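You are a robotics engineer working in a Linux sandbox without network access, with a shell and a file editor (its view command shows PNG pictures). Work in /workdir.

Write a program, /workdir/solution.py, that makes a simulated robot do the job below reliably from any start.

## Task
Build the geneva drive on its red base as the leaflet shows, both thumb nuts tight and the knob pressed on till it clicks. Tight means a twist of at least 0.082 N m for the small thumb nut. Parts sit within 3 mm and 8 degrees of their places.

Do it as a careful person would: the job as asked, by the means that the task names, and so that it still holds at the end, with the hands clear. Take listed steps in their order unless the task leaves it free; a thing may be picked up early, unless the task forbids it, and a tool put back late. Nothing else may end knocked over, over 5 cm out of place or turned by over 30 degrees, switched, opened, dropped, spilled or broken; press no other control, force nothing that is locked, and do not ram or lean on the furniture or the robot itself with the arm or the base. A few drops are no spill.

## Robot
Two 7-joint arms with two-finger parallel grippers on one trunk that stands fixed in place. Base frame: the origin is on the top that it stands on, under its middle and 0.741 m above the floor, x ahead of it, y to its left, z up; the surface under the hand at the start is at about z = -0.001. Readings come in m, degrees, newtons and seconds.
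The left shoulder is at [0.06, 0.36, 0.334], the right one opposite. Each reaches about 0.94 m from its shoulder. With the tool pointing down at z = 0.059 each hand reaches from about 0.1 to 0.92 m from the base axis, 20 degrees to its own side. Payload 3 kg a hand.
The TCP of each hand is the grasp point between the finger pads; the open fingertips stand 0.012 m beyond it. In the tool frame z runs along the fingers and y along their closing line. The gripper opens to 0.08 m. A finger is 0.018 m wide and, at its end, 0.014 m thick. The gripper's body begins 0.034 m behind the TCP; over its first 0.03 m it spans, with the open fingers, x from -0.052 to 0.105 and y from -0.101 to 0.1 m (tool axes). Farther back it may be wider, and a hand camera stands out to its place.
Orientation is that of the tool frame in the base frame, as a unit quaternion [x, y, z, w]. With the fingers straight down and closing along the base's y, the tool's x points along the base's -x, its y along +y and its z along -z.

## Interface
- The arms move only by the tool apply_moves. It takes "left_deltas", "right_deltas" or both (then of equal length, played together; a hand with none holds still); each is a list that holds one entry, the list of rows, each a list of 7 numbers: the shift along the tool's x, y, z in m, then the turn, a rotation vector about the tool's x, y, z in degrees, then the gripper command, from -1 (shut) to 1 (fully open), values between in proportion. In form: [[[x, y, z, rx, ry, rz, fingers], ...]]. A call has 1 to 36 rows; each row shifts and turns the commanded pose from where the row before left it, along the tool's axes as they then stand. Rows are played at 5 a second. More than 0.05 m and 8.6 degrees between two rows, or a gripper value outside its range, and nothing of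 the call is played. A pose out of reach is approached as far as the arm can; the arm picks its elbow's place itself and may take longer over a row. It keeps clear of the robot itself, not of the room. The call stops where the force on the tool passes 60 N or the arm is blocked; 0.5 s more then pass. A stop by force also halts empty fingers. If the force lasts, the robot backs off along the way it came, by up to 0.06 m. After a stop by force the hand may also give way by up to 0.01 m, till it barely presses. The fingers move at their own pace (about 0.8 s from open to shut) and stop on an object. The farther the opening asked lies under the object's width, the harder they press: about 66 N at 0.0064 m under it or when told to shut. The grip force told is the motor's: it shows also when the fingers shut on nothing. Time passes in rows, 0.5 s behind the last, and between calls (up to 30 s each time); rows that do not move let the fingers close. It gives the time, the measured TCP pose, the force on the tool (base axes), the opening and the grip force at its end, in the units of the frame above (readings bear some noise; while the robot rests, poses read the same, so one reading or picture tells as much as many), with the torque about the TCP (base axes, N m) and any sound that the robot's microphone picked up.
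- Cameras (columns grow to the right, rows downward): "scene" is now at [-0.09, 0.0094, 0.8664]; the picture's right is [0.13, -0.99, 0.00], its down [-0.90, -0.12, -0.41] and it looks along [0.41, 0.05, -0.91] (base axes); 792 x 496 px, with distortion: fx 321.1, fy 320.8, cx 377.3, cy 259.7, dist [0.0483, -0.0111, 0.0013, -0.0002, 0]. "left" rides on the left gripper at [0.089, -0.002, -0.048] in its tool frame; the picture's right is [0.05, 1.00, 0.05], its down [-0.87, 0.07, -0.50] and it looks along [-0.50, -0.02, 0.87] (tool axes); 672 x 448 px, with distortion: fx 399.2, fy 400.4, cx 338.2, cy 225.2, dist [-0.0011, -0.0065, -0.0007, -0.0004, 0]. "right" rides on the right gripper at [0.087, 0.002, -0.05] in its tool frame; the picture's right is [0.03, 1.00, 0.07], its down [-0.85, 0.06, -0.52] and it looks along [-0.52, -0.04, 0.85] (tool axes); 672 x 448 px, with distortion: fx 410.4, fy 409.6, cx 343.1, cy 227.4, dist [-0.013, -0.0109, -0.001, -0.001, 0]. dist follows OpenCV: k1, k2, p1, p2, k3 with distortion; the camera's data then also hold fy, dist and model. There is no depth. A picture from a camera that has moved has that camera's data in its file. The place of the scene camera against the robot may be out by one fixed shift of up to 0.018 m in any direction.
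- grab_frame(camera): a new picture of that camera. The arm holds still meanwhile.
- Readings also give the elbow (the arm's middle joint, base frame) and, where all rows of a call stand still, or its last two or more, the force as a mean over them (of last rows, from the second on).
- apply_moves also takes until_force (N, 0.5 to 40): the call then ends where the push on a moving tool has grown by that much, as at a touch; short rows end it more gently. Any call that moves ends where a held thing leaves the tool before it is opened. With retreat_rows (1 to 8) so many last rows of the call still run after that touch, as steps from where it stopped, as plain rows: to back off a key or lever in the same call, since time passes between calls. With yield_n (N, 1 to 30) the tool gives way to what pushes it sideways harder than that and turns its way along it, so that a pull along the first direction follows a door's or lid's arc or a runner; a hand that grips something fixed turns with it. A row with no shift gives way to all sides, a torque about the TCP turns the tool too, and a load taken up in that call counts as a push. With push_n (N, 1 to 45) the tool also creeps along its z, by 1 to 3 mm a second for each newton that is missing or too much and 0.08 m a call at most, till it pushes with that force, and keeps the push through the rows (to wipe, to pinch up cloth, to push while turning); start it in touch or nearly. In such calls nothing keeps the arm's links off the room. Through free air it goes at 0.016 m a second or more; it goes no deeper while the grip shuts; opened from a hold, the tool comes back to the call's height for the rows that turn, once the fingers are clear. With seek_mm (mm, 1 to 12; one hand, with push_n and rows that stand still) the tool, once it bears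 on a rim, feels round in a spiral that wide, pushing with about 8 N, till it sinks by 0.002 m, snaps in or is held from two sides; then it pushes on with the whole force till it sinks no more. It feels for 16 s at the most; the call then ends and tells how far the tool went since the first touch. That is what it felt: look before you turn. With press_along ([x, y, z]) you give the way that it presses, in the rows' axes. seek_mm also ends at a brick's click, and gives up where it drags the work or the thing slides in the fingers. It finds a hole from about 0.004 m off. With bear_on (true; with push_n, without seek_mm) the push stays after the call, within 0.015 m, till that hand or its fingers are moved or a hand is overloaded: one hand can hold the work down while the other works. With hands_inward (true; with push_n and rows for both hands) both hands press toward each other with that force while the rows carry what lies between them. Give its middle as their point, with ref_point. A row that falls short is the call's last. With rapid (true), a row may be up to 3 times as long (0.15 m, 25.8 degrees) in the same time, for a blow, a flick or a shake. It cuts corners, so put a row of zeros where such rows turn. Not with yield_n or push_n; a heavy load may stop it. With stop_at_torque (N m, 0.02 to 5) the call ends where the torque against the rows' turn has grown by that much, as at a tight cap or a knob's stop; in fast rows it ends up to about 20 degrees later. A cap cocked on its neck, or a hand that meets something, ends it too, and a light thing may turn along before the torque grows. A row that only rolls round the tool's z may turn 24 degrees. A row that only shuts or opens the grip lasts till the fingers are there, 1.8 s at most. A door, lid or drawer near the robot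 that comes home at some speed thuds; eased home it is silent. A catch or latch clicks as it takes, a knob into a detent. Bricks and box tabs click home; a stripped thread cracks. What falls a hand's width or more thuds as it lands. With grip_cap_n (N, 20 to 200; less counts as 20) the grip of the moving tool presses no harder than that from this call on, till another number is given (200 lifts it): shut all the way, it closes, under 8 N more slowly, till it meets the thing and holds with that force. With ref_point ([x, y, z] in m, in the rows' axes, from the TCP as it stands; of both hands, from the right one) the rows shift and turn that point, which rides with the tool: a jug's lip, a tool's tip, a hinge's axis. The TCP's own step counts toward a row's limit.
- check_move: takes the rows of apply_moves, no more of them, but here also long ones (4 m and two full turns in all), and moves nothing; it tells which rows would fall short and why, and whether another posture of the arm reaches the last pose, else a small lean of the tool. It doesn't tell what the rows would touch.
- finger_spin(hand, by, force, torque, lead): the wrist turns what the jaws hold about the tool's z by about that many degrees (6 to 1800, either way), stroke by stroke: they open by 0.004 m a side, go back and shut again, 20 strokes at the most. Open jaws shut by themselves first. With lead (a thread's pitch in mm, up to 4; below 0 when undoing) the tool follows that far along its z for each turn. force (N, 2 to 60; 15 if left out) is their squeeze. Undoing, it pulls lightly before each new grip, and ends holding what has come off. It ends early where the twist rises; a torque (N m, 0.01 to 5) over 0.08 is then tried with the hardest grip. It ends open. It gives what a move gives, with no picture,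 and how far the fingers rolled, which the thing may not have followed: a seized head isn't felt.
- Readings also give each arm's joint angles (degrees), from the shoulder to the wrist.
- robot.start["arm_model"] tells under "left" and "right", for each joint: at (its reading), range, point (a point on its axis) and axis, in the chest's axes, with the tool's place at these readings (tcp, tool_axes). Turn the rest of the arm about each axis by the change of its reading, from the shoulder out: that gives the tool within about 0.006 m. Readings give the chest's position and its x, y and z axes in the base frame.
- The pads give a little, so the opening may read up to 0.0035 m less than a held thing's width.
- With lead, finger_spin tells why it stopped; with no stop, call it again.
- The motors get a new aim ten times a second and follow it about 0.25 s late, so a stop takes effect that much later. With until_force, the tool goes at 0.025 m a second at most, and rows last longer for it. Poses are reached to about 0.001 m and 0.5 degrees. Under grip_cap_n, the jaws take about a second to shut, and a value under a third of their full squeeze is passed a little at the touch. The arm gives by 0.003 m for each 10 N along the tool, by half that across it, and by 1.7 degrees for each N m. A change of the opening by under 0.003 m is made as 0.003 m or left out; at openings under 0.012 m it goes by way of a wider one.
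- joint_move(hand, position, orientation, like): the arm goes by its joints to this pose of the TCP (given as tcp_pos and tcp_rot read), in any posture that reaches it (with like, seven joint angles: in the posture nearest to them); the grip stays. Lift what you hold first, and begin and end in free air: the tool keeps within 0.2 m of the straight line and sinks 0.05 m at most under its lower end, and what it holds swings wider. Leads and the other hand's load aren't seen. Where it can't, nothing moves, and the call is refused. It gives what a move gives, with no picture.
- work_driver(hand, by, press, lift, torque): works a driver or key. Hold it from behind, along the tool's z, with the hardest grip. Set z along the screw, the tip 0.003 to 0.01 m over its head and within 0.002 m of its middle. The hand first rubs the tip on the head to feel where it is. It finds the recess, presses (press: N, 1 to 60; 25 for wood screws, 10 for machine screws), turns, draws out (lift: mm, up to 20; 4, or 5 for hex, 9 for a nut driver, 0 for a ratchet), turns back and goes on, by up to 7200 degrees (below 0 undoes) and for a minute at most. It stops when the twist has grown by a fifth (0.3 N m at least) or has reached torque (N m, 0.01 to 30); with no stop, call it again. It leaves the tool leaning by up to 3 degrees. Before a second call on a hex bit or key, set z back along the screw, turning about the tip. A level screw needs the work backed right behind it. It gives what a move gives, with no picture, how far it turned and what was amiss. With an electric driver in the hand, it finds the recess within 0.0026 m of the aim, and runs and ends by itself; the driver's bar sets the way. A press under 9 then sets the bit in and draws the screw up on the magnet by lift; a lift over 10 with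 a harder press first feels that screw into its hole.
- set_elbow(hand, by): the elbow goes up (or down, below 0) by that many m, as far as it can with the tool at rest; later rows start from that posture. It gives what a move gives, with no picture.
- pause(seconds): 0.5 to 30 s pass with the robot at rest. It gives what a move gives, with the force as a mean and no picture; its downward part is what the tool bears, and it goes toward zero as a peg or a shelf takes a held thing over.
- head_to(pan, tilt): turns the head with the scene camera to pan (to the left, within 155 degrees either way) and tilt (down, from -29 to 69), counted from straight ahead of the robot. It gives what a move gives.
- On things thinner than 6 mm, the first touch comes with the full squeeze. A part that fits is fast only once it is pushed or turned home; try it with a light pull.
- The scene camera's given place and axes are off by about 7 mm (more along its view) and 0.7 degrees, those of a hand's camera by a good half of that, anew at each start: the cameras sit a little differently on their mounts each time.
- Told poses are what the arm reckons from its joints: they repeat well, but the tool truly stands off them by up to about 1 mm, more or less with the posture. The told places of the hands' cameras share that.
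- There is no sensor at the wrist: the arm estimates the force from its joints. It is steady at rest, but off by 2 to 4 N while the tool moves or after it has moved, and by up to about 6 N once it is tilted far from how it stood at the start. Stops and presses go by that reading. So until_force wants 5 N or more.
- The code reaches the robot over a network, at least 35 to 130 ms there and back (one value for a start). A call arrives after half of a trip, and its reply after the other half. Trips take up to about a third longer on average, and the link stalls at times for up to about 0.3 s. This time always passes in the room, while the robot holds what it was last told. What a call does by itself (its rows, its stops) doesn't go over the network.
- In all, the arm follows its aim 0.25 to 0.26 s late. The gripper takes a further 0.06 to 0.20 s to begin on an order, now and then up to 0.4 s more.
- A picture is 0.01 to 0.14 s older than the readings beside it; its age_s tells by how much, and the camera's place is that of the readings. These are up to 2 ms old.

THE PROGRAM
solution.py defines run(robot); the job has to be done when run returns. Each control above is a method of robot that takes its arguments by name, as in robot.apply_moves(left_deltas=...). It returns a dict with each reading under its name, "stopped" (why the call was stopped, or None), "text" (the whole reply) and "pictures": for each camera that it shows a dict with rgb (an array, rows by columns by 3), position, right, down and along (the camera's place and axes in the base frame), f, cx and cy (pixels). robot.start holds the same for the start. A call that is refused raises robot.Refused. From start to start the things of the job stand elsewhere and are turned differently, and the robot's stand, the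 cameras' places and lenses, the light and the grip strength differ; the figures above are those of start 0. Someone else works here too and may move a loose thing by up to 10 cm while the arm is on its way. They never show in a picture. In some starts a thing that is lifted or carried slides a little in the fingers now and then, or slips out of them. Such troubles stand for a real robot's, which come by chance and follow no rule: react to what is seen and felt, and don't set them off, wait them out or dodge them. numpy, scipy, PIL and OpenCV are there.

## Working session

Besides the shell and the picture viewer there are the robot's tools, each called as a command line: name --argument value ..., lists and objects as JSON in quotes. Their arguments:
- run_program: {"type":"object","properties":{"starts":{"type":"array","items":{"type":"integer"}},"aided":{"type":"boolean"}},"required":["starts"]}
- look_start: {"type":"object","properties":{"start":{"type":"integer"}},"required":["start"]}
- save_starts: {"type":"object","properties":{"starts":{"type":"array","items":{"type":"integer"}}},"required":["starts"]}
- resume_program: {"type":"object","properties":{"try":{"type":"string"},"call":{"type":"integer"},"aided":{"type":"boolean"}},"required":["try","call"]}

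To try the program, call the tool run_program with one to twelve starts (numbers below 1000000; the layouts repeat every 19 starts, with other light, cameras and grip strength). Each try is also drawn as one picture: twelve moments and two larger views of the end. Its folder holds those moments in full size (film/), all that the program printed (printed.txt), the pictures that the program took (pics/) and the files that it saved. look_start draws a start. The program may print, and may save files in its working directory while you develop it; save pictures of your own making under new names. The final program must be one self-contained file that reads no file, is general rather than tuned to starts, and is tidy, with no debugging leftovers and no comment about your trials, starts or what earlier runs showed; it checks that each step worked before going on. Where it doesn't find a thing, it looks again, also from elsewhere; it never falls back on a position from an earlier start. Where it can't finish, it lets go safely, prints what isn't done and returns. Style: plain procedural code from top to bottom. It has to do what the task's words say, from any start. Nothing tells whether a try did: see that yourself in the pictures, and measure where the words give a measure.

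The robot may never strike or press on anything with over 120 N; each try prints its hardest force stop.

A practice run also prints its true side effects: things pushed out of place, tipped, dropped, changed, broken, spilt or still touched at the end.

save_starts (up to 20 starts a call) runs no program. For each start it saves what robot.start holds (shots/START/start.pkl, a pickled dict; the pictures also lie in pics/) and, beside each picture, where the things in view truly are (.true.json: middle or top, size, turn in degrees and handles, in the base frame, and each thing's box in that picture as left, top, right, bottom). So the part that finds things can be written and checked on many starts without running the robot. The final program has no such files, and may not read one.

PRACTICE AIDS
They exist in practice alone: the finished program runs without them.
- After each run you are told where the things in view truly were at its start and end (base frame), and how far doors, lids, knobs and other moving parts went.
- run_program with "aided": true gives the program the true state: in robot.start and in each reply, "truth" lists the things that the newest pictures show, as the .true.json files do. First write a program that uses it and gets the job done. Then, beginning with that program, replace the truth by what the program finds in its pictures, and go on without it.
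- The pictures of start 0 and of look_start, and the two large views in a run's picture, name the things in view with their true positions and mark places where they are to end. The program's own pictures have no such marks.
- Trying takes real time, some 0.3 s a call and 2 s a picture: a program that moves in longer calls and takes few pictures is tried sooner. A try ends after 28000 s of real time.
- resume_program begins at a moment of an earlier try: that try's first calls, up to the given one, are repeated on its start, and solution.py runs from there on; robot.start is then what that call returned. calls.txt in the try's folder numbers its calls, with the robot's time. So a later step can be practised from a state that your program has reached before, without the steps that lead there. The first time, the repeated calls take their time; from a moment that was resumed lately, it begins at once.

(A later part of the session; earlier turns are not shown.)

```bash
cd /workdir && cat src/65_find.py
```

```text
# ---------------------------------------------------------------- finding the loose parts

# Colours as red over green and green over blue, counted from grey. Brass is counted from the table's wood.
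HUES = [('green', (-0.17, 0.07)), ('warm', (0.47, 0.4)), ('warm', (0.45, 0.7)),
        ('cool', (-0.25, -0.38)), ('cool', (0.0, -0.03))]
BRASS = np.array([0.03, 0.34])
COLOURS = ('green', 'warm', 'cool', 'red', 'wood')
# Each kind's colour, the least area that it shows (mm2), the tilts at which it can rest and its symmetry.
LOOKS = {'star wheel': ('cool', 1200, (0,), 90), 'lock cam': ('warm', 1200, (0,), 360),
         'drive arm': ('cool', 500, (0,), 360), 'crank': ('cool', 400, (0,), 360),
         'short collar': ('warm', 100, (0, 90), 0), 'tall collar': ('warm', 100, (0, 90), 0),
         'nut': ('cool', 150, (0, 45, 90, 180), 0), 'knob': ('cool', 120, (0, 88), 0),
         'drive pin': ('cool', 30, (0, 90), 0)}
BLACK, STEEL = ('drive arm', 'knob'), ('star wheel', 'nut', 'drive pin')
ALIKE = (('short collar', 'tall collar'), ('nut', 'knob', 'drive pin'))


def covered(view, shape, T, margin):
    """Mask of the pixels that a thing takes up, with a margin round it."""
    points = carried(T, np.concatenate([shape.skin, shape.core[::2]]))
    radii = (margin + shape.spacing) * view.K[0, 0] / np.maximum(length(points - view.pose[:3, 3]), 0.05)
    mask = np.zeros(view.rgb.shape[:2], np.uint8)
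    for (u, v), radius in zip(project(view, points), radii):
        cv2.circle(mask, (round(u), round(v)), round(radius), 1, -1)
    return mask > 0


def in_sight(view, points):
    """Which points are in the picture and not behind the fingers, the leaflet or the robot."""
    rays = np.linspace(points, view.pose[:3, 3], 8, endpoint=False)
    return (in_picture(view, project(view, points)) & ~behind_fingers(view, points)
            & (np.minimum(room_gap(rays), pedestal_gap(rays)) > 0).all(0))


def footing_gap(points):
    """How far points lie beside the plates that the robot stands on."""
    beside = np.abs(np.stack([points[..., 0], np.abs(points[..., 1])], -1) - [0.02, 0.36]) - [0.14, 0.1]
    return np.minimum(beside.max(-1), length(points[..., :2]) - 0.085)


def coloured(view, *colours):
    """Mask of the pixels over the open table that are nearest to one of these colours. Only the base counts as red."""
    if not hasattr(view, 'colours'):
        height, width = view.rgb.shape[:2]
        pixels = np.mgrid[2:width:4, 2:height:4].T
        points = on_level(view, pixels, world.table + 0.004)
        shown = in_sight(view, points) & (footing_gap(points) > 0.006) & (points[:, 0] > -0.05)
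        shown = (shown & (length(points - view.pose[:3, 3]) < 0.5)).reshape(pixels.shape[:2])
        balance = np.exp(-np.cumsum(np.r_[0, -world.grey[view.hand]]))
        hue = hue_of(np.log(cv2.GaussianBlur(view.rgb, (0, 0), 1.2) * np.float32(balance / balance[1]) + 6))
        names, hues = zip(*HUES, ('red', world.red[view.hand]), ('wood', world.wood), ('warm', world.wood + BRASS))
        nearest = np.argmin([length(hue - np.float32(known)) for known in hues], 0)
        nearest = np.int8([COLOURS.index(name) for name in names])[nearest]
        beside_base = ~covered(view, world.shapes['base'], world.base, 0.008)
        nearest[beside_base & (nearest == COLOURS.index('red'))] = COLOURS.index('warm')
        view.colours = np.where(np.kron(shown, np.ones((4, 4)))[:height, :width], nearest, np.int8(-1))
    return np.isin(view.colours, [COLOURS.index(colour) for colour in colours])


def fit_board(rough, views):
    """The pose of a board from its green patch and its edges, or None."""
    grid = level_grid(*[np.arange(c - 0.24, c + 0.24, 0.004) for c in rough[:2, 3]], world.table + 0.012)
    green = np.any([in_picture(view, project(view, grid)) & sample(np.uint8(coloured(view, 'green')), project(view, grid))
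                    for view in views], 0)
    for patch in patches(ndimage.binary_opening(green, iterations=3), 1000)[:1]:
        shape = world.shapes['board']
        fits = [refine(shape, rectangle_pose(grid[patch]) @ spin(yaw), views, freedom(0.01, swing=6), (16, 8, 4, 2))
                for yaw in (0, 90)]
        T = max(fits, key=lambda T: agreement(shape, T, views))
        if agreement(shape, T, views) > 0.3:
            return T
    return None


def slabs():
    """The boards and the base's plate, each as its pose and its half length, half width and thickness."""
    return [(board, sized([110, 100, 12])) for board in world.boards] + [(world.base, sized([100, 60, 14]))]


def slab_gaps(points):
    """How far points lie beside each slab; negative over it."""
    return np.array([(np.abs(carried(inverse(T), points)[..., :2]) - size[:2]).max(-1) for T, size in slabs()])


def floors_near(point, reach):
    """The heights of the slabs and of the table, where they lie within reach of a point."""
    gaps = slab_gaps(point)
    floors = [world.table + size[2] for (_, size), gap in zip(slabs(), gaps) if gap < reach]
    return floors + [world.table] if gaps.min() >= -reach else floors


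def line_maps(view):
    """For eight directions of the normal, how clearly a line runs by each pixel."""
    if not hasattr(view, 'lines'):
        du, dv = slopes_of(view)
        faint = 3 * view.grain + 0.025 * view.brightness
        power = [((du * np.float32(np.cos(a)) + dv * np.float32(np.sin(a))) ** 2).sum(2) for a in np.arange(8) * np.pi / 8]
        view.lines = np.stack([cv2.dilate(power[i] / (power[i] + faint ** 2 + 4 * power[i - 4]), None) for i in range(8)])
    return view.lines


def resting(shape, R, view, pixel, floor):
    """Pose of a shape with these axes that lies on a floor with its middle at a pixel."""
    height = -((shape.corners - shape.middle) @ R[2]).min()
    return pose(on_level(view, pixel, floor + height)[0], R) @ pose(-shape.middle)


def rest_turns(kind, point):
    """The ways in which a part can lie near a point. Flat parts may lean over a slab's edge."""
    _, _, tilts, symmetry = LOOKS[kind]
    turns = [turn(2, yaw) @ turn(0, tilt) for tilt in tilts
             for yaw in (range(0, 360, 20) if tilt % 180 else range(0, max(symmetry, 1), 10))]
    if symmetry and abs(slab_gaps(point).min()) < 0.03:
        outward = turn(2, heading(slab_gaps(point + np.eye(3) * MM).min(0) - slab_gaps(point).min()))
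        turns += [outward @ turn(1, lean) @ outward.T @ R for lean in (15, 30) for R in turns]
    return turns


def guesses(kind, view, spots, count):
    """The likeliest axes of a part, standing and lying, each with the one of these pixels that is its middle."""
    shape, lines, mask = world.shapes[kind], line_maps(view), coloured(view, LOOKS[kind][0])
    middle, last = spots.mean(0), np.array(mask.shape[::-1]) - 1
    point = on_level(view, middle, world.table + 0.02)[0]
    found = {}
    for R in rest_turns(kind, point):
        T = resting(shape, R, view, middle, np.mean(floors_near(point, 0.01)))
        index = seen_edges(shape, T, view, shape.sharp.sum() // 150 + 1)
        rim, normals, spans = drawn_edges(shape, T, view, index)
        bins = np.rint(heading(normals.T) / 22.5).astype(int) % 8
        core = project(view, carried(T, shape.core[::len(shape.core) // 25 + 1]))
        (u, v), (cu, cv) = (np.clip(np.rint(pixels - middle).astype(int)[:, None] + spots, 0, last).T
                            for pixels in (rim, core))
        score = lines[bins, v, u] @ spans / spans.sum() + 0.3 * mask[cv, cu].mean(1)
        found.setdefault(abs(R[2, 2]) > 0.8, []).append((score.max(), R, spots[score.argmax()]))
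    chosen = []
    for some in found.values():
        some.sort(key=lambda guess: -guess[0])
        chosen += [(R, spot) for score, R, spot in some[:count] if score > max(0.55, some[0][0] - 0.08)]
    return chosen


def noted(kind, T, weight=np.inf):
    """A loose part at T, with the weight of the evidence for it."""
    shape = world.shapes[kind]
    return SimpleNamespace(kind=kind, shape=shape, pose=T, middle=carried(T, shape.middle), weight=weight)


def as_part(kind, T, views):
    """A part at T with its views and the share of its edges that they confirm."""
    confirmed, expected = sum(support(world.shapes[kind], T, view) for view in views)
    part = noted(kind, T, confirmed - 0.25 * expected)
    part.views, part.share = views, confirmed / (expected + 10)
    return part


def refitted(part, T, spreads, reaches):
    return as_part(part.kind, refine(part.shape, T, part.views, spreads, reaches), part.views)


def share_by_view(part):
    """The share of a part's edges that its views confirm if each view may be a little out of place."""
    return np.mean([agreement(part.shape, refine(part.shape, part.pose, [view], freedom(MM, 0.0002), (4, 3, 2)), [view])
                    for view in part.views])


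def laid_flat(R, tilts):
    """These axes, tipped to the nearest of the tilts."""
    tilt = angle_between(R[:, 2], UP)
    excess = tilt - min(tilts, key=lambda rest: abs(rest - tilt))
    return Rotation.from_rotvec(unit(np.cross(R[:, 2], UP)) * np.radians(excess)).as_matrix() @ R


def settled(part):
    """The part laid flat on the table or board, if that fits its views about as well."""
    T = pose(part.middle, laid_flat(part.pose[:3, :3], LOOKS[part.kind][2])) @ pose(-part.shape.middle)
    rise = min(np.array(floors_near(part.middle, 0.01)) - carried(T, part.shape.corners)[:, 2].min(), key=abs)
    flat = refitted(part, shifted(T, rise * (abs(rise) < 0.0045) * UP), freedom(0.002, 0.0002, swing=5), (4, 3, 2))
    nearly_flat = angle_between(T[:3, 2], part.pose[:3, 2]) < 9
    return flat if nearly_flat and share_by_view(flat) > 0.85 * share_by_view(part) else part


def identify(kinds, view, spots, views, count=4):
    """The part that best explains the views, with its middle at one of these pixels of one of them; or None."""
    tried = []
    for kind in kinds:
        shape = world.shapes[kind]
        for R, spot in guesses(kind, view, spots, count):
            point = on_level(view, spot, world.table + 0.02)
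            seeing = [other for other in views if other is view or in_sight(other, point)[0]]
            for floor in floors_near(point[0], 0.015):
                T = refine(shape, resting(shape, R, view, spot, floor), seeing, freedom(0.004, 0.004, 10, 10), (7, 4, 2))
                tried.append(as_part(kind, T, seeing))
    tried.sort(key=lambda part: -part.weight)
    tried += [refitted(part, part.pose, freedom(0.004, 0.004, 20, 20), (12, 8, 6, 4, 3, 2, 2)) for part in tried[:3]]
    return max(tried, key=lambda part: part.weight, default=None)


def stands_out(part, view):
    """The share of bare floor round a part, or 0 if its colour or brightness is not that of its kind."""
    floor = coloured(view, 'green', 'wood')
    body = covered(view, part.shape, part.pose, 0.001)
    ring = covered(view, part.shape, part.pose, 0.008) & ~body & coloured(view, *COLOURS)
    if not (body.any() and ring.any() and floor.any()):
        return 0.0
    light = view.tone[body, 1] - np.median((view.tone[..., 1] - 0.45 * coloured(view, 'wood'))[floor])
    if part.kind in BLACK + STEEL:
        likely = np.median(light) < 0.35 if part.kind in BLACK else np.percentile(light, 95) > -0.1
    else:
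        likely = coloured(view, LOOKS[part.kind][0])[body].sum() > 0.2 * coloured(view, *COLOURS)[body].sum()
    return coloured(view, 'green', 'wood', 'red')[ring].mean() * likely


def find_parts(views, known):
    """All loose parts in the views, apart from those that are known."""
    found = []
    for colour in ('warm', 'cool'):
        masks = [ndimage.binary_opening(coloured(view, colour), iterations=2) for view in views]
        explained = [(world.shapes['posts'], world.base)] + model_things(world.base, world.drive)[1:]
        explained += [(part.shape, part.pose) for part in [*known, *found]]
        for _ in range(30):
            for mask, view in zip(masks, views):
                for shape, T in explained:
                    mask &= ~covered(view, shape, T, 0.002)
            explained = []
            blobs = [(patch.sum() * ((view.pose[2, 3] - world.table) / view.K[0, 0] / MM) ** 2, patch, mask, view)
                     for mask, view in zip(masks, views) for patch in patches(mask, 20)[:1]]
            area, patch, mask, view = max(blobs, key=lambda blob: blob[0], default=(0, None, None, None))
            fitting = [kind for kind in LOOKS if LOOKS[kind][0] == colour and LOOKS[kind][1] < area]
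            if not fitting:
                break
            around = ndimage.binary_fill_holes(ndimage.binary_dilation(patch, iterations=8))
            part = identify(fitting, view, np.argwhere(around[::2, ::2])[:, ::-1] * 2, views) if area < 12000 else None
            if part and part.share > 0.3:
                part.weight *= stands_out(part, view) ** 2
                found.append(part)
                explained = [(part.shape, part.pose)]
            if not explained or not (patch & covered(view, *explained[0], 0.002)).any():
                mask &= ~patch
    return [part for part in found if part.weight > 10]


def survey(middle):
    """Looks over the table round a place and renews what is known of the parts and of a board there."""
    middle = np.r_[middle[:2], world.table]
    corners = 0.085 * turn(2, world.random.uniform(0, 90) - np.arange(0, 360, 90))[:, :, 0]
    views = [view_of(middle + corner, 0.28, (25, 10, 40, -5)) for corner in corners]
    views = [view for view in views if view]
    if not views:
        return
    for i, board in enumerate(world.boards):
        if length(board[:3, 3] - middle) < 0.05:
            fitted = fit_board(board, views)
            world.boards[i] = board if fitted is None else fitted
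    for view in views:
        view.others = fixed_things()
    world.loose = [part for part in world.loose if length(part.middle - middle) > 0.15]
    world.loose += [noted(part.kind, part.pose, part.weight) for part in find_parts(views, world.loose)]


def close_look(part):
    """What two close views show at the place of a part, or None."""
    top = view_of(part.middle, 0.17, (30, 15, 45, 0))
    side = top and view_of(part.middle, 0.15, (0, 15, -15, 30, 45), unlike=top)
    if not side:
        return None
    top.others = side.others = fixed_things()
    kinds = next((kinds for kinds in ALIKE if part.kind in kinds), [part.kind])
    around = np.mgrid[-20:21:2, -20:21:2].T.reshape(-1, 2)
    fits = [identify(kinds, view, project(view, part.middle).astype(int) + around, [top, side]) for view in (top, side)]
    seen = max(filter(None, fits), key=lambda fit: fit.weight, default=None)
    seen = seen and settled(seen)
    if seen and share_by_view(seen) > 0.3 and max(stands_out(seen, view) for view in seen.views) > 0.3:
        return noted(seen.kind, seen.pose, seen.weight)
    return None


def places_to_search():
    """The boards and the base, then the rest of the table."""
    table = level_grid([0.2, 0.42, 0.64], np.arange(-0.55, 0.56, 0.22), world.table).reshape(-1, 3)
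    table = table[(room_gap(table) > 0.05) & (pedestal_gap(table) > 0)]
    return [T[:3, 3] for T, _ in slabs()] + sorted(table, key=lambda place: length(place - world.base[:3, 3]))


def forget(part):
    world.loose = [other for other in world.loose if other is not part]


def locate(kind):
    """A loose part of this kind, with its pose measured from close by; None if there is none on the whole table."""
    places, empty = places_to_search(), []
    for _ in range(40):
        known = [part for part in world.loose
                 if part.kind == kind and sum(length(part.middle - spot) < 0.01 for spot in empty) < 2]
        if world.last_seen is not None:
            survey(world.last_seen)
            world.last_seen = None
        elif known:
            part = max(known, key=lambda part: part.weight)
            seen = close_look(part)
            forget(part)
            world.loose += [seen] if seen else []
            if seen and seen.kind == kind:
                return seen
            empty.append(part.middle)
            world.last_seen = None if seen else part.middle
        elif places:
            survey(places.pop(0))
    return None
```

```bash
cd /workdir && cat dev/t50.py | head -40; python3 dev/t50.py 035 2>&1 | tail -30; grep -n "finger_spin" runs/035_start219/calls.txt | head -30
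```

```text
import re,glob,sys
for f in sorted(sum([glob.glob(f'runs/{p}_*/debug.txt') for p in sys.argv[1:]],[])):
    L=open(f).read().split('\n'); out=[]; n=0
    for i,l in enumerate(L):
        if 'finger_spin' in l: n+=1
        if 'finger_spin' in l and 'finger_spin' not in L[i+1]:
            m=next((x for x in L[i+1:i+4] if ' model ' in x),None)
            g=re.findall(r'\[([^\]]*)\]',m) if m else None
            pos=re.findall(r'\[([^\]]*)\]',l)[1].split()
            out.append(('T' if 'torque asked' in l else '-')+f' n{n} r{l.split()[-1]} '+(f'yaw {g[2].split()[2]} d {g[1].split()[0]},{g[1].split()[1]}' if g else '?')+f' @{float(pos[0]):.0f},{float(pos[1]):.0f}'); n=0
    print(f.split('/')[1],' | '.join(out))
035_start210 T n14 r2.0 yaw 0.21 d 0.55,-0.58 @361,47 | T n15 r2.0 yaw -0.18 d 0.38,-0.26 @356,-25
035_start211 T n17 r71.0 yaw 0.1 d -0.36,-0.65 @338,52 | T n17 r41.0 yaw -0.23 d -0.64,-0.28 @360,-13
035_start212 T n16 r12.0 yaw 0.19 d -0.24,-0.09 @362,-6 | T n16 r2.0 yaw -0.11 d 0.41,-0.5 @296,-15
035_start213 
035_start214 T n17 r2.0 yaw -0.01 d -0.02,-0.11 @215,-39 | T n16 r108.0 yaw -0.02 d -0.31,0.28 @278,-3
035_start215 T n17 r86.0 yaw -0.16 d -0.91,0.09 @304,80 | T n17 r64.0 yaw 0.16 d -0.5,0.11 @372,91
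035_start216 T n17 r108.0 yaw -0.09 d -0.12,-0.06 @309,55 | T n17 r2.0 yaw 0.1 d -0.09,0.33 @320,121
035_start217 T n14 r117.0 yaw -2.15 d -5.17,2.14 @245,-93 | T n14 r118.0 yaw 0.4 d -0.03,0.91 @304,-71
035_start218 T n16 r42.0 yaw -0.06 d 0.66,-0.31 @324,-9 | T n16 r42.0 yaw -0.46 d 1.03,-1.06 @249,-8
Traceback (most recent call last):
  File "/workdir/dev/t50.py", line 10, in <module>
    out.append(('T' if 'torque asked' in l else '-')+f' n{n} r{l.split()[-1]} '+(f'yaw {g[2].split()[2]} d {g[1].split()[0]},{g[1].split()[1]}' if g else '?')+f' @{float(pos[0]):.0f},{float(pos[1]):.0f}'); n=0
                                                                                        ~^^^
IndexError: list index out of range
292:292 465.2 s finger_spin
294:294 478.8 s finger_spin
296:296 492.8 s finger_spin
298:298 506.4 s finger_spin
300:300 520.5 s finger_spin
302:302 534.5 s finger_spin
304:304 548.5 s finger_spin
306:306 562.4 s finger_spin
308:308 576.5 s finger_spin
310:310 590.6 s finger_spin
312:312 604.5 s finger_spin
314:314 618.4 s finger_spin
316:316 632.1 s finger_spin
318:318 646.0 s finger_spin
320:320 666.6 s finger_spin
341:341 702.1 s finger_spin
343:343 716.2 s finger_spin
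345:345 729.7 s finger_spin
347:347 743.3 s finger_spin
349:349 757.5 s finger_spin
351:351 771.4 s finger_spin
353:353 785.4 s finger_spin
355:355 799.4 s finger_spin
357:357 813.5 s finger_spin
359:359 827.1 s finger_spin
361:361 841.1 s finger_spin
363:363 854.7 s finger_spin
365:365 868.7 s finger_spin
367:367 882.7 s finger_spin
369:369 903.9 s finger_spin
```

```bash
cd /workdir && cat src/50_arm.py
```

```text
# ---------------------------------------------------------------- the arms: postures and free room

# Each link as (offset, length, twist), from the shoulder to the wrist.
LINKS = [(0, 0, -90), (0, 0.316, 90), (0.0825, 0, 90), (-0.0825, 0.384, -90), (0, 0, 90), (0.088, 0, 90)]
WRIST_TO_TCP = 0.207
SHOULDER = {'left': np.array([0.06, 0.36, 0.334]), 'right': np.array([0.06, -0.36, 0.334])}
JOINT_SIGN = {'left': np.array([-1, 1, -1, -1, -1, -1, -1]), 'right': np.array([1, 1, 1, -1, 1, -1, 1])}
JOINT_ZERO = np.array([0, 0, 0, 0, 0, 180, 180])
JOINT_RANGE = np.array([[-164, 164], [-99, 99], [-164, 164], [6, 174], [-164, 164], [-33, 179], [-209, 119]])
# Balls that cover an arm, as (link, x, y, z, radius); link 7 is the tool.
BALLS = np.array([
    (1, 0, 0, 0.06, 0.062), (1, 0, 0, -0.06, 0.062), (2, 0, 0, -0.2, 0.06), (2, 0, 0, -0.1, 0.06),
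    (3, 0, 0, 0.05, 0.062), (3, 0, 0, -0.05, 0.062), (4, 0, 0, -0.29, 0.06), (4, 0, 0, -0.2, 0.06),
    (4, 0, 0.05, -0.1, 0.055), (4, 0, -0.05, -0.1, 0.055), (4, 0, 0.07, 0, 0.055), (4, 0, -0.07, 0, 0.055),
    (6, 0, 0, -0.04, 0.05), (6, 0, 0, 0.02, 0.05), (6, 0, 0, 0.08, 0.052),
    (7, 0, 0.08, -0.055, 0.032), (7, 0, -0.08, -0.055, 0.032), (7, 0, 0.08, -0.085, 0.032),
    (7, 0, -0.08, -0.085, 0.032), (7, -0.015, 0, -0.07, 0.047), (7, 0.085, 0, -0.06, 0.034),
    (7, 0, 0.035, -0.012, 0.024), (7, 0, -0.035, -0.012, 0.024)])
UPPER_ARM, FROM_ELBOW, FROM_WRIST, GRIPPER = slice(0, 4), slice(4, None), slice(10, None), slice(15, None)
ARM_MARGIN, PEDESTAL_MARGIN = 0.029, 0.003  # the robot refuses to come nearer to itself
CLUTTER_HEIGHT, MODEL_HEIGHT = 0.062, 0.105
CEILING = 0.88  # with the wrist higher than this the robot may swing the elbow anywhere


def link_frames(hand, joints):
    """Position and axes of every link and, last, of the tool, for one posture or many."""
    q = np.asarray(joints, float) * JOINT_SIGN[hand] + JOINT_ZERO
    R = turn(2, q[..., 0])
    p = np.broadcast_to(SHOULDER[hand], R.shape[:-1])
    frames = [(p, R)]
    for i, (offset, reach, twist) in enumerate(LINKS, 1):
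        p = p + offset * R[..., 0]
        R = R @ turn(0, twist) @ turn(2, q[..., i])
        p = p + reach * R[..., 2]
        frames.append((p, R))
    return frames + [(p + WRIST_TO_TCP * R[..., 2], R)]


def postures(hand, T):
    """All postures that reach a tool pose, in steps of the last joint."""
    q7 = np.arange(*JOINT_RANGE[6], 2.0) * JOINT_SIGN[hand][6] + JOINT_ZERO[6]
    (_, upper, _), (elbow, _, _), (_, fore, _), _, (wrist_offset, _, _) = LINKS[1:]
    R6 = T[:3, :3] @ turn(2, -q7) @ turn(0, -90)
    wrist = T[:3, 3] - WRIST_TO_TCP * T[:3, 2] - wrist_offset * R6[:, :, 0]
    s6 = np.einsum('nij,ni->nj', R6, SHOULDER[hand] - wrist)  # the shoulder as link 6 sees it
    a, b = np.hypot(upper, elbow), np.hypot(fore, elbow)
    found = []
    with np.errstate(invalid='ignore'):
        bend = np.arccos((a * a + b * b - (s6 ** 2).sum(1)) / (2 * a * b))
        q4 = np.degrees(bend - np.arctan2(elbow, upper) - np.arctan2(elbow, fore)) - 180
        R34 = turn(0, 90) @ turn(2, q4)
        s4 = np.einsum('nij,i->nj', R34, [-elbow, 0, -upper]) - [-elbow, fore, 0]
        for side in (1, -1):
            q6 = np.degrees(np.arctan2(s6[:, 0], s6[:, 1]) + side * np.arccos(s4[:, 1] / length(s6[:, :2])))
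            R56 = turn(0, 90) @ turn(2, q6)
            s5 = np.einsum('nij,nj->ni', R56, s6)
            q5 = np.degrees(np.arctan2(0, s4[:, 0]) - np.arctan2(s5[:, 1], s5[:, 0]))
            R3 = R6 @ np.swapaxes(R34 @ turn(0, -90) @ turn(2, q5) @ R56, 1, 2)
            for flip in (1, -1):
                q1 = np.degrees(np.arctan2(flip * R3[:, 1, 2], flip * R3[:, 0, 2]))
                q2 = flip * np.degrees(np.arccos(np.clip(R3[:, 2, 2], -1, 1)))
                q3 = np.degrees(np.arctan2(flip * R3[:, 2, 1], -flip * R3[:, 2, 0]))
                found.append(np.stack([q1, q2, q3, q4, q5, q6, q7], 1))
        middle = JOINT_RANGE.mean(1)
        q = wrapped((np.concatenate(found) - JOINT_ZERO) * JOINT_SIGN[hand] - middle) + middle
        return q[((q > JOINT_RANGE[:, 0] + 2) & (q < JOINT_RANGE[:, 1] - 2)).all(1) & (q[:, 3] > 36)]


def ball_places(hand, joints):
    frames = link_frames(hand, joints)
    return np.stack([frames[int(ball[0])][0] + frames[int(ball[0])][1] @ ball[1:4] for ball in BALLS], -2)


def room_gap(points):
    """Distance of points from the walls, the leaflet, the trunk and the ceiling."""
    x, y, z = np.moveaxis(carried(inverse(world.leaflet), points), -1, 0)
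    before = (z * LEAFLET_LEAN - x * LEAFLET_HEIGHT) / np.hypot(LEAFLET_LEAN, LEAFLET_HEIGHT)
    beside = np.abs(y) - LEAFLET_HALF_WIDTH
    off = np.maximum(before, z - LEAFLET_HEIGHT)
    gap = np.where((off > 0) & (beside > 0), np.hypot(off, beside), np.maximum(off, beside))
    for normal, distance in world.walls:
        gap = np.minimum(gap, distance - points @ normal)
    return np.min([gap, length(points[..., :2]) - 0.06, CEILING - points[..., 2]], 0)


def pedestal_gap(points):
    """Distance of points from the columns under the two shoulders."""
    radius = np.interp(points[..., 2], [0.13, 0.22, 0.4, 0.6], [0.085, 0.07, 0.07, -0.1])
    return np.minimum(*[length(points[..., :2] - SHOULDER[hand][:2]) for hand in HANDS]) - radius


def headroom(balls, radii):
    """How far balls are above the height of the loose parts and of the model."""
    low = balls[..., 2] - radii - world.table
    aside = length(balls[..., :2] - world.base[:2, 3]) - radii - 0.1
    return np.minimum(low - CLUTTER_HEIGHT, np.maximum(low - MODEL_HEIGHT, aside))


def load_of(hand):
    """Points of the part that a hand holds, in its tool frame; the TCP alone if it is empty."""
    held = world.held
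    return carried(held.pose, held.shape.corners[::6]) if held and held.hand == hand else np.zeros((1, 3))


def arm_gaps(hand, joints, other_joints, travelling):
    """Distances of an arm from the room, the robot and the parts, for many postures.

    Only a travelling hand has to keep above the parts, and so has its load.
    """
    balls, radii = ball_places(hand, joints), BALLS[:, 4]
    others = ball_places(other_hand(hand), other_joints)
    outer, outer_radii, wide = balls[:, FROM_WRIST], radii[FROM_WRIST], radii + ARM_MARGIN
    gaps = [
        (room_gap(balls[:, FROM_ELBOW]) - radii[FROM_ELBOW]).min(1),
        (pedestal_gap(outer) - outer_radii).min(1) - PEDESTAL_MARGIN,
        (length(outer[:, :, None] - balls[:, None, UPPER_ARM]) - outer_radii[:, None] - wide[UPPER_ARM]).min((1, 2)),
        (length(balls[:, FROM_ELBOW, None] - others) - radii[FROM_ELBOW, None] - wide).min((1, 2)),
        headroom(balls, radii)[:, :None if travelling else GRIPPER.start].min(1) + 0.012]
    if travelling:
        p, R = link_frames(hand, joints)[-1]
        load = p[:, None] + load_of(hand) @ np.swapaxes(R, 1, 2)
        gaps.append(np.min([headroom(load, 0.01) + 0.022, room_gap(load), pedestal_gap(load)], (0, 2)))
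    return np.array(gaps)


def best_posture(hand, T, near, pull=0.01, travelling=False, roll=0):
    """The easiest free posture for a tool pose and what it costs, or (None, inf).

    From that posture the last joint can roll the tool on by so many degrees.
    """
    rolled = np.r_[np.zeros(6), roll * JOINT_SIGN[hand][6]]
    q = postures(hand, T)
    spare = np.min([np.minimum(v - JOINT_RANGE[:, 0], JOINT_RANGE[:, 1] - v) for v in (q, q + rolled)], 0)
    cost = (np.clip([25, 20, 25, 10, 25, 25, 30] - spare, 0, None) ** 2).sum(1) / 150
    cost += np.clip(65 - q[:, 3], 0, None) ** 2 / 300 + np.abs(q[:, 2]) / 80 + (q[:, 4] / 90) ** 2
    cost += pull * length(q - near) + np.where(spare[:, 6] > 2, 0, np.inf)
    if roll:
        cost += np.abs(q[:, 6] + 0.6 * rolled[6] - JOINT_RANGE[6].mean()) / 60
    for failed in world.failed_postures[hand]:
        cost += np.clip(40 - length(q - failed), 0, None) / 4
    order = np.argsort(cost)[:90]
    for some in (order[:6], order[6::2]):
        if len(some):
            gap = np.min([arm_gaps(hand, q[some] + share * rolled, world.parked[other_hand(hand)], travelling)
                          for share in np.linspace(0, 1, roll // 30 + 1)], (0, 1))
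            total = np.where(gap > 0.01, cost[some] + np.clip(0.025 - gap, 0, None) * 130, np.inf)
            if np.isfinite(total.min()):
                return q[some][total.argmin()], total.min()
    return None, np.inf


def parking_postures(hand):
    """Postures high up and folded back, out of the other arm's way and clear of the walls; the best first."""
    q = np.array([[swing, lean, 0, bend, 0, 180 - lean - bend, swing - 45] for swing in range(-30, 31, 10)
                  for lean, bend in ((-25, 120), (-25, 135), (-40, 120), (-40, 135), (-55, 135), (-55, 150))], float)
    balls = ball_places(hand, q)
    gap = (room_gap(balls[:, FROM_ELBOW]) - BALLS[FROM_ELBOW, 4]).min(1)
    tcp = balls[:, -2:].mean(1)
    return q[np.argsort(-20 * np.minimum(gap, 0.05) - np.abs(tcp[:, 1]) - 2 * np.minimum(tcp[:, 2], 0.52))]


def way_to(hand, goal, detour):
    """Postures through which the arm gets to the goal without touching anything.

    A detour is found by growing random ways from both ends till two of them join.
    """
    start, other = joints_of(hand), joints_of(other_hand(hand))
    at_ends = arm_gaps(hand, np.array([start, goal]), other, True).min(1)
    needed = np.minimum([0.025, 0.017, 0.01, 0.01, 0.01, 0.01], at_ends - 0.002)

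    def free(a, b):
        steps = np.linspace(a, b, int(np.abs(b - a).max() / 3) + 3)
        return (arm_gaps(hand, steps, other, True).min(1) >= needed).all()

    def grown(ways, toward, swerve):
        way = ways[world.random.integers(len(ways))]
        stop = np.clip(way[-1] + 0.15 * (toward - way[-1]) + swerve, JOINT_RANGE[:, 0] + 5, JOINT_RANGE[:, 1] - 5)
        if not free(way[-1], stop):
            return way
        if len(way) < 3:
            ways.append(way + [stop])
        return way + [stop]

    if not detour and free(start, goal):
        return [goal]
    from_start, from_goal = [[start]], [[goal]]
    for spread in np.linspace(5, 50, 500):
        swerve = world.random.normal(0, spread, 7) * [1, 1, 1, 1, 1, 1, 0.5]
        out, back = grown(from_start, goal, swerve), grown(from_goal, start, swerve)
        if len(out + back) > 2 and free(out[-1], back[-1]):
            return out[1:] + back[::-1]
    raise Trouble(f'the {hand} arm finds no free way')


def clear_above(T, load):
    """The tool pose straight above T from which the hand can travel with these points as its load."""
    room = min(headroom(carried(T, BALLS[GRIPPER, 1:4]), BALLS[GRIPPER, 4] + 0.012).min(),
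               headroom(carried(T, load), 0.02).min() + 0.008)
    return T if room > -MM else clear_above(shifted(T, -room * UP), load)


# ---------------------------------------------------------------- the arms: moving and looking

def other_hand(hand):
    return 'right' if hand == 'left' else 'left'


def command(name, **arguments):
    """Calls one of the robot's controls and keeps its readings."""
    try:
        world.reading = getattr(world.robot, name)(**arguments)
    except world.robot.Refused as refusal:
        raise Trouble(f'{name} was refused: {refusal}') from None
    world.heard |= any(sound in str(world.reading.get('heard')) for sound in ('snap', 'click'))
    held = world.held
    if held and gap_of(held.hand) < 0.4 * held.width:
        world.held, world.last_seen = None, tool_of(held.hand)[:3, 3]
        world.aim[held.hand] = tool_of(held.hand)
        raise Slipped(f'the {held.kind} slipped out of the fingers')
    return world.reading


def joints_of(hand):
    return np.array(world.reading[hand + '_joint angles'])


def tool_of(hand):
    return pose(world.reading[hand + '_tcp_pos'], Rotation.from_quat(world.reading[hand + '_tcp_rot']).as_matrix())


def gap_of(hand):
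    return world.reading[hand + '_finger_gap']


def pointing_down(yaw, tilt=0.0):
    """Tool axes with the camera behind the hand as seen along yaw; a positive tilt raises the camera."""
    return turn(2, yaw) @ turn(1, 180 + tilt)


def play(hand, rows, **options):
    """Plays rows of shifts and turns with the opening that the fingers were last given."""
    fingers = float(np.clip(world.opening[hand] / 0.04 - 1, -1, 1))
    return command('apply_moves', **{hand + '_deltas': [[[*map(float, row), fingers] for row in rows]]}, **options)


def go_straight(hand, T, step=0.03, **options):
    """Moves the tool in a line. Tells whether it got there without being stopped."""
    start = world.aim[hand]
    shift, twist = T[:3, 3] - start[:3, 3], rotation_vector(start[:3, :3].T @ T[:3, :3])
    count = min(36, int(max(length(shift) / step, np.degrees(length(twist)) / 7)) + 1)
    rows = [[*(shift / count) @ (start @ nudge(np.r_[0, 0, 0, twist * i / count]))[:3, :3], *np.degrees(twist) / count]
            for i in range(count)]
    stopped = play(hand, rows, **options)['stopped']
    share = np.clip((tool_of(hand)[:3, 3] - start[:3, 3]) @ shift / max(shift @ shift, 1e-9), 0, 1) if stopped else 1
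    world.aim[hand] = shifted(start @ nudge(np.r_[0, 0, 0, twist * share]), shift * share)
    if 'measured one' in world.reading['text'] or length(world.aim[hand][:3, 3] - tool_of(hand)[:3, 3]) > 0.008:
        world.aim[hand] = tool_of(hand)
        return False
    return not stopped


def set_fingers(hand, opening):
    world.opening[hand] = opening
    play(hand, np.zeros((2, 6)))


def rise(hand):
    """Lifts the tool straight up till it and its load are clear of all parts."""
    T = clear_above(world.aim[hand], load_of(hand))
    if T[2, 3] - world.aim[hand][2, 3] > 0.014:
        go_straight(hand, T, step=0.015)


def follow(hand, stops):
    """Moves the arm by its joints through postures, in legs short enough to stay on the checked way."""
    for stop in stops:
        start = joints_of(hand)
        legs = int((np.abs(stop - start) / [70, 50, 70, 50, 50, 50, 400]).max()) + 1
        for q in np.linspace(start, stop, legs + 1)[1:]:
            p, R = link_frames(hand, q)[-1]
            reply = command('joint_move', hand=hand, position=p.tolist(), like=q.tolist(),
                            orientation=Rotation.from_matrix(R).as_quat().tolist())
            world.aim[hand] = tool_of(hand) if reply['stopped'] else pose(p, R)
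            if reply['stopped']:
                raise Trouble(f"the {hand} arm was stopped: {reply['stopped']}")


def travel(hand, goal):
    """Takes the arm to a posture in free air, by another way if one fails. Tells whether it got there."""
    rise(hand)
    for attempt in range(4):
        try:
            follow(hand, way_to(hand, goal, detour=attempt > 0))
            return True
        except Slipped:
            raise
        except Trouble as trouble:
            print(trouble)
    world.failed_postures[hand].append(goal)
    return False


def is_parked(hand):
    return length(tool_of(hand)[:3, 3] - link_frames(hand, world.parked[hand])[-1][0]) < 0.02


def park(hand):
    if is_parked(hand) or travel(hand, world.parked[hand]):
        return
    for posture in parking_postures(hand)[1:6]:
        if travel(hand, posture):
            world.parked[hand] = posture
            return
    raise Trouble(f'the {hand} arm cannot be parked')


def go_to(hand, posture):
    """Parks the other arm and brings this one to a posture."""
    park(other_hand(hand))
    if not travel(hand, posture):
        raise Trouble(f'the {hand} arm does not get there')


def look(hand):
    """A new view from a hand's camera, with the camera's place corrected."""
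    view = make_view(world.robot.grab_frame(camera=hand)['pictures'][hand])
    view.hand, view.gap = hand, gap_of(hand)
    view.tool = view.told @ inverse(world.mount[hand])
    view.pose = view.told @ world.mount_error[hand]
    return view


def viewing_pose(hand, target, distance, R):
    """Tool pose with these axes at which the target is in the middle of the picture."""
    camera = world.mount[hand] @ world.mount_error[hand]
    return pose(target - R @ (camera[:3, 3] + distance * camera[:3, 2]), R)


def view_of(target, distance, tilts, hands=HANDS, yaws=range(0, 360, 20), unlike=None):
    """Looks at a target from the easiest posture, preferring the first tilts; from farther off if need be.

    With unlike, it looks from another direction than that view. Gives None if no camera gets there.
    """
    choices = []
    trials = sorted((1.5 * rank + 40 * more, tilt, distance + more)
                    for rank, tilt in enumerate(tilts) for more in (0, 0.05, 0.1))
    for penalty, tilt, away in trials:
        if choices and min(choice[0] for choice in choices) < penalty + 1.5:
            break
        for hand in hands:
            for yaw in yaws:
                T = viewing_pose(hand, target, away, pointing_down(yaw, tilt))
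                sight = np.linspace((T @ world.mount[hand])[:3, 3], target, 8, endpoint=False)
                same = unlike and angle_between(sight[0] - target, unlike.pose[:3, 3] - target) < 22
                if not same and min(pedestal_gap(sight).min(), room_gap(sight).min()) > 0:
                    posture, cost = best_posture(hand, T, joints_of(hand), travelling=True)
                    if posture is not None:
                        choices.append((cost + penalty + (not is_parked(other_hand(hand))), hand, posture))
    for _, hand, posture in sorted(choices, key=lambda choice: choice[0])[:6:2]:
        park(other_hand(hand))
        if travel(hand, posture):
            return look(hand)
    return None
```

```bash
cd /workdir && grep -n -A6 "finger_spin" runs/035_start219/debug.txt | awk 'NR>12' | grep -v "^--" | cut -c1-330 | sed -n '1,60p' | tail -42; cat dev/probe4.py; cat dev/rec.py
```

```text
115:[315 t632 v64]     finger_spin {} [275.4  -7.1  79.6] F [-1.0, 0.6, 0.6] None  150.0
116:[317 t646 v64]     finger_spin {} [276.3  -6.8  79. ] F [-1.7, -0.3, 1.3] None  150.0
117:[319 t667 v64]     finger_spin {} [276.5  -6.7  78. ] F [-3.1, -0.3, -0.4] the twist at the wrist rose to the torque asked for  42.0
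118-[321 t668 v65]     model 0.68 2908 [ 0.63 -3.74  0.37] [-0.07 -0.06 -6.37] drive 0.5
119-[321 t668 v65]     on_post nut (0.6, 0.6)
120-[321 t668 v65] PRINT The nut is in place.
121-[326 t674 v67] close nut ('nut', array([ 387.26, -155.48,   14.39]), 'lean', 0, 'weight', 244)
122-[326 t674 v67] take nut left tilt 0 w 24.8 cost 0.8 [ 59.  31.  -1. 114.   1.  35.  17.]
123-[330 t680 v68]     take share 0.63 [1.01 0.38 0.08]
129:[340 t702 v69]     finger_spin {} [212.3   9.9  74.6] F [-0.9, 1.4, 1.2] None  150.0
130:[342 t716 v69]     finger_spin {} [212.4   9.6  74.3] F [-1.7, 0.7, 0.3] None  150.0
131:[344 t730 v69]     finger_spin {} [214.2   7.8  73.7] F [-1.6, 0.3, 0.2] None  150.0
132:[346 t743 v69]     finger_spin {} [210.7   9.6  73.1] F [-0.9, -0.3, 0.8] None  150.0
133:[348 t758 v69]     finger_spin {} [210.6  10.1  72.7] F [-0.8, 0.5, -0.3] None  150.0
134:[350 t771 v69]     finger_spin {} [214.2   8.   72.9] F [-1.2, 0.4, -1.0] None  150.0
135:[352 t785 v69]     finger_spin {} [213.6   8.6  69.8] F [-1.6, 0.3, -0.2] None  150.0
136:[354 t799 v69]     finger_spin {} [212.7   9.1  69.9] F [-1.5, 0.6, -0.1] None  150.0
137:[356 t814 v69]     finger_spin {} [211.8   9.6  69.2] F [-1.8, -0.8, 0.2] None  150.0
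138:[358 t827 v69]     finger_spin {} [212.5   9.8  69.6] F [-2.0, 0.4, 0.0] None  150.0
139:[360 t841 v69]     finger_spin {} [211.   10.9  66.9] F [0.6, -0.7, 0.3] None  150.0
140:[362 t855 v69]     finger_spin {} [210.4  10.5  69.1] F [-1.6, -1.8, -1.1] None  150.0
141:[364 t869 v69]     finger_spin {} [210.4  10.1  69. ] F [-1.0, -0.1, 1.1] None  150.0
142:[366 t883 v69]     finger_spin {} [211.3  10.5  67.5] F [-1.6, -0.3, 1.1] None  150.0
143:[368 t904 v69]     finger_spin {} [212.    8.5  67.8] F [-2.9, -0.5, -1.0] the twist at the wrist rose to the torque asked for  70.0
144-[370 t905 v70] PRINT the model is not where it was
145-[378 t917 v73]     model 0.66 2742 [ 0.6 -0.1 -0.3] [-0.02 -0.05 -0.07] drive 0.5
146-[378 t917 v73]     on_post nut (0.48, 0.5)
147-[378 t917 v73] PRINT The nut is in place.
148-[388 t931 v75] close knob ('knob', array([ 251.51, -275.75,   15.61]), 'lean', 88, 'weight', 81)
149-[388 t931 v75] take knob left tilt -120 w 29.4 cost 6.8 [ 33.  51.  46.  99. -48.  49. -61.]


import pickle
np.set_printoptions(precision=2, suppress=True, linewidth=200)
def load_state(robot, run, i):
    w = dict(pickle.load(open(f'/workdir/runs/{run}/log.pkl', 'rb'))[i]['world']); vars(world).update(w)
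    world.random = np.random.default_rng(0); world.shapes = make_shapes(w['scale']); world.built = STEPS[:w['built']]
    world.loose = [noted(k, T) for k, T, _ in w['loose']]
    world.held = w['held'] and SimpleNamespace(shape=world.shapes[w['held']['kind']], **w['held'])
    world.robot, world.reading = robot, robot.start
    world.aim = {h: tool_of(h) for h in HANDS}
def run(robot):
    load_state(robot, '035_start219', 69)
    hand = 'left'; world.held = None; world.opening[hand] = 0
    end = tool_of(hand); height = end[2, 3] - 0.0683; end[2, 3] = 0.0683
    def twist(pace, n, push, limit):
        a = tool_of(hand); t0 = world.reading['left_ft_torque'][2]
        r = play(hand, [[0] * 6] * 2 + [[0, 0, 0, 0, 0, pace]] * n, push_n=push, stop_at_torque=limit)
        print(r['time'], 'rolled', round(heading((inverse(a) @ tool_of(hand))[:, 0])), a[:3, 3] * 1000, tool_of(hand)[:3, 3] * 1000, r['left_contact_force'], t0, r['left_ft_torque'][2], str(r['stopped'])[:100], r.get('heard'))
        return r['stopped']
    stops = 0
    for i in range(24):
        stops = stops + 1 if twist(1 if stops else 4, 34, 12, 0.2) else 0
        play(hand, [[0, 0, -0.003, 0, 0, 0]])
        set_fingers(hand, 0.034)
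        world.aim[hand] = tool_of(hand); height = max(0, height - 0.0007)
        go_straight(hand, shifted(end, height * UP))
        if stops:
            with suppress(Trouble): sight_model(look(hand))
            print('   base', heading(world.base[:, 0]))
        set_fingers(hand, 0)
        if stops == 2: break
    for k in range(6): twist(1, 3, 45, 3)
    play(hand, [[0, 0, -0.013, 0, 0, 0]])
    set_fingers(hand, 0.038)
    world.aim[hand] = tool_of(hand)
    rise(hand)


# ---- development only
import pickle, time, traceback, sys, builtins
np.set_printoptions(precision=2, suppress=True, linewidth=200)
LOG = []
TRUE = {'crank': 'blue crank', 'nut': 'small thumb nut', 'knob': 'crank knob', 'base': 'model base'}
DBG = open('debug.txt', 'w')
NCALL = [0]
def dbg(*a):
    builtins.print(f"[{NCALL[0]} t{world.reading['time']:.0f} v{len(LOG)-1}]", *a, file=DBG, flush=True)
def print(*a):
    dbg('PRINT', *a)
    if not str(a[0]).endswith('is in place.'): builtins.print(*a)
def state():
    d = {k: v for k, v in vars(world).items() if k not in ('robot', 'reading', 'shapes', 'loose', 'held', 'built', 'random')}
    d['loose'] = [(p.kind, p.pose, p.weight) for p in world.loose]
    d['held'] = world.held and {k: v for k, v in vars(world.held).items() if k != 'shape'}
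    d['built'] = len(world.built)
    d['reading'] = {k: v for k, v in world.reading.items() if k not in ('pictures', 'truth')}
    return pickle.loads(pickle.dumps(d))
def wrap(name):
    def deco(after):
        inner = globals()[name]
        globals()[name] = lambda *a, **k: after(inner, *a, **k)
    return deco
def mm(D): return f'{D[:3, 3] * 1000} {np.degrees(rotation_vector(D[:3, :3]))}'
@wrap('look')
def _(f, hand):
    robot = world.robot; got = []
    world.robot = SimpleNamespace(grab_frame=lambda **k: (got.append(robot.grab_frame(**k)), got[0])[1])
    try: v = f(hand)
    finally: world.robot = robot
    NCALL[0] += 1; v.truth = got[0].get('truth')
    stack = [fr.name for fr in traceback.extract_stack() if fr.name not in ('_', '<lambda>', '<listcomp>')]
    LOG.append(dict(tag='/'.join(stack[-3:]), call=NCALL[0], hand=hand, told=v.told, K=v.K, dist=v.dist, gap=v.gap, tool=v.tool, world=state(), truth=v.truth))
    return v
@wrap('command')
def _(f, name, **kw):
    NCALL[0] += 1
    try:
        r = f(name, **kw)
    except Trouble as t:
        if name == 'joint_move' and not isinstance(t, Slipped): dbg('REFUSED', kw['hand'], joints_of(kw['hand']).tolist(), np.round(kw['like'], 1).tolist(), joints_of(other_hand(kw['hand'])).tolist(), arm_gaps(kw['hand'], np.array([kw['like']]), joints_of(other_hand(kw['hand'])), False).T * 1000)
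        else: dbg('EXC', name, t, world.reading['stopped'], world.reading.get('heard'))
        raise
    h = kw.get('hand') or ('left' if 'left_deltas' in kw else 'right')
    if 'out of reach' in r['text']: dbg('    SHORT', [l for l in r['text'].split('\n') if 'out of reach' in l][0][-130:], joints_of(h).tolist())
    if name == 'joint_move' and length(link_frames(h, joints_of(h))[3][0] - link_frames(h, kw['like'])[3][0]) > 0.025: dbg('    SWIVEL', h, joints_of(h).tolist(), np.round(kw['like']).tolist())
    if r['stopped'] or r.get('heard') or name == 'finger_spin' or 'push_n' in kw:
        dbg('   ', name, {k: v for k, v in kw.items() if k in ('push_n', 'seek_mm', 'until_force')}, tool_of(h)[:3, 3] * 1000, 'F', r[h + '_contact_force'], str(r['stopped']).replace('the force on the tool changed by as much as was asked; the commanded pose is now the measured one', 'touch')[:90], r.get('heard') or '', r.get('fingers rolled') or '')
    return r
@wrap('measure_base')
def _(f):
    f(); dbg('base', world.base[:3, 3] * 1000, round(heading(world.base[:, 0]), 1), 'scale', round(world.scale, 4), world.grey)
@wrap('survey')
def _(f, m):
    f(m); dbg('survey', m, [(p.kind, (p.middle * 1000).round().tolist(), round(min(p.weight, 9999))) for p in world.loose if length(p.middle - m) < 0.3])
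@wrap('close_look')
def _(f, p):
    s = f(p)
    dbg('close', p.kind, s and (s.kind, s.middle * 1000, 'lean', round(angle_between(s.pose[:3, 2], UP)), 'weight', round(s.weight)))
    return s
@wrap('take')
def _(f, part, pick):
    G = inverse(pick.pose)
    dbg('take', part.kind, pick.hand, 'tilt', round(np.degrees(np.arctan2(G[2, 0], -G[2, 2]))), 'w', round(pick.width * 1000, 1), 'cost', round(pick.cost, 1), pick.posture.round())
    f(part, pick); dbg('   taken gap', gap_of(pick.hand) * 1000)
@wrap('agreement')
def _(f, *a):
    r = f(*a)
    name = sys._getframe(2).f_code.co_name
    if name == 'take':
        l = sys._getframe(2).f_locals
        dbg('   ', name, 'share', round(r, 2), (l['T'] - (l['part'].pose if name == 'take' else l['seat']))[:3, 3] * 1000)
    if 'sight_held' in [fr.name for fr in traceback.extract_stack(limit=6)]: SH.append(round(float(r), 2))
    return r
SH = []
@wrap('sight_held')
def _(f, v):
    SH.clear(); H = world.held.pose; r = f(v); P = pose(0.006 * UP)
    dbg('    held', [SH[0], max(SH)], mm(inverse(P) @ world.held.pose @ inverse(H) @ P), 'gap', round(v.gap * 1000, 1)); return r
@wrap('sight_model')
def _(f, v, *a):
    B = world.base; r = f(v, *a)
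    c, e = sum(support(s, T, v) for s, T in model_things(r, world.drive))
    dbg('    model', round(c / e, 2), round(c), mm(inverse(B) @ r), 'drive', round(world.drive, 1)); return r
@wrap('lower')
def _(f, goal, seat):
    dbg('    lower to', tool_for(seat)[:3, 3] * 1000)
    r = f(goal, seat); dbg('    lowered', r, (tool_of(world.held.hand) - tool_for(seat))[:3, 3] * 1000); return r
@wrap('set_on_thread')
def _(f, goal, seat):
    dbg('    screw to', tool_for(seat)[:3, 3] * 1000); return f(goal, seat)
@wrap('on_post')
def _(f, step, view):
    p = f(step, view); dbg('    on_post', step.kind, p and (round(float(p.share), 2), round(float(p.height) * 1000, 1))); return p
@wrap('plan_rescue')
def _(f, *a):
    p = f(*a); dbg('RESCUE', bool(p)); return p
@wrap('set_down')
def _(f, p):
    dbg('set_down', p.goal.pose[:3, 3], round(angle_between(p.goal.pose[:3, 2], UP))); f(p)
@wrap('run')
def _(f, robot):
    try:
        f(robot)
    except Exception:
        traceback.print_exc(file=sys.stdout); traceback.print_exc(file=DBG)
    dbg('END cpu', time.process_time(), 'MB', __import__('resource').getrusage(0).ru_maxrss // 1024, [l for l in world.reading['text'].split('\n') if 'hardest' in l])
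    pickle.dump(LOG, open('log.pkl', 'wb'))
```

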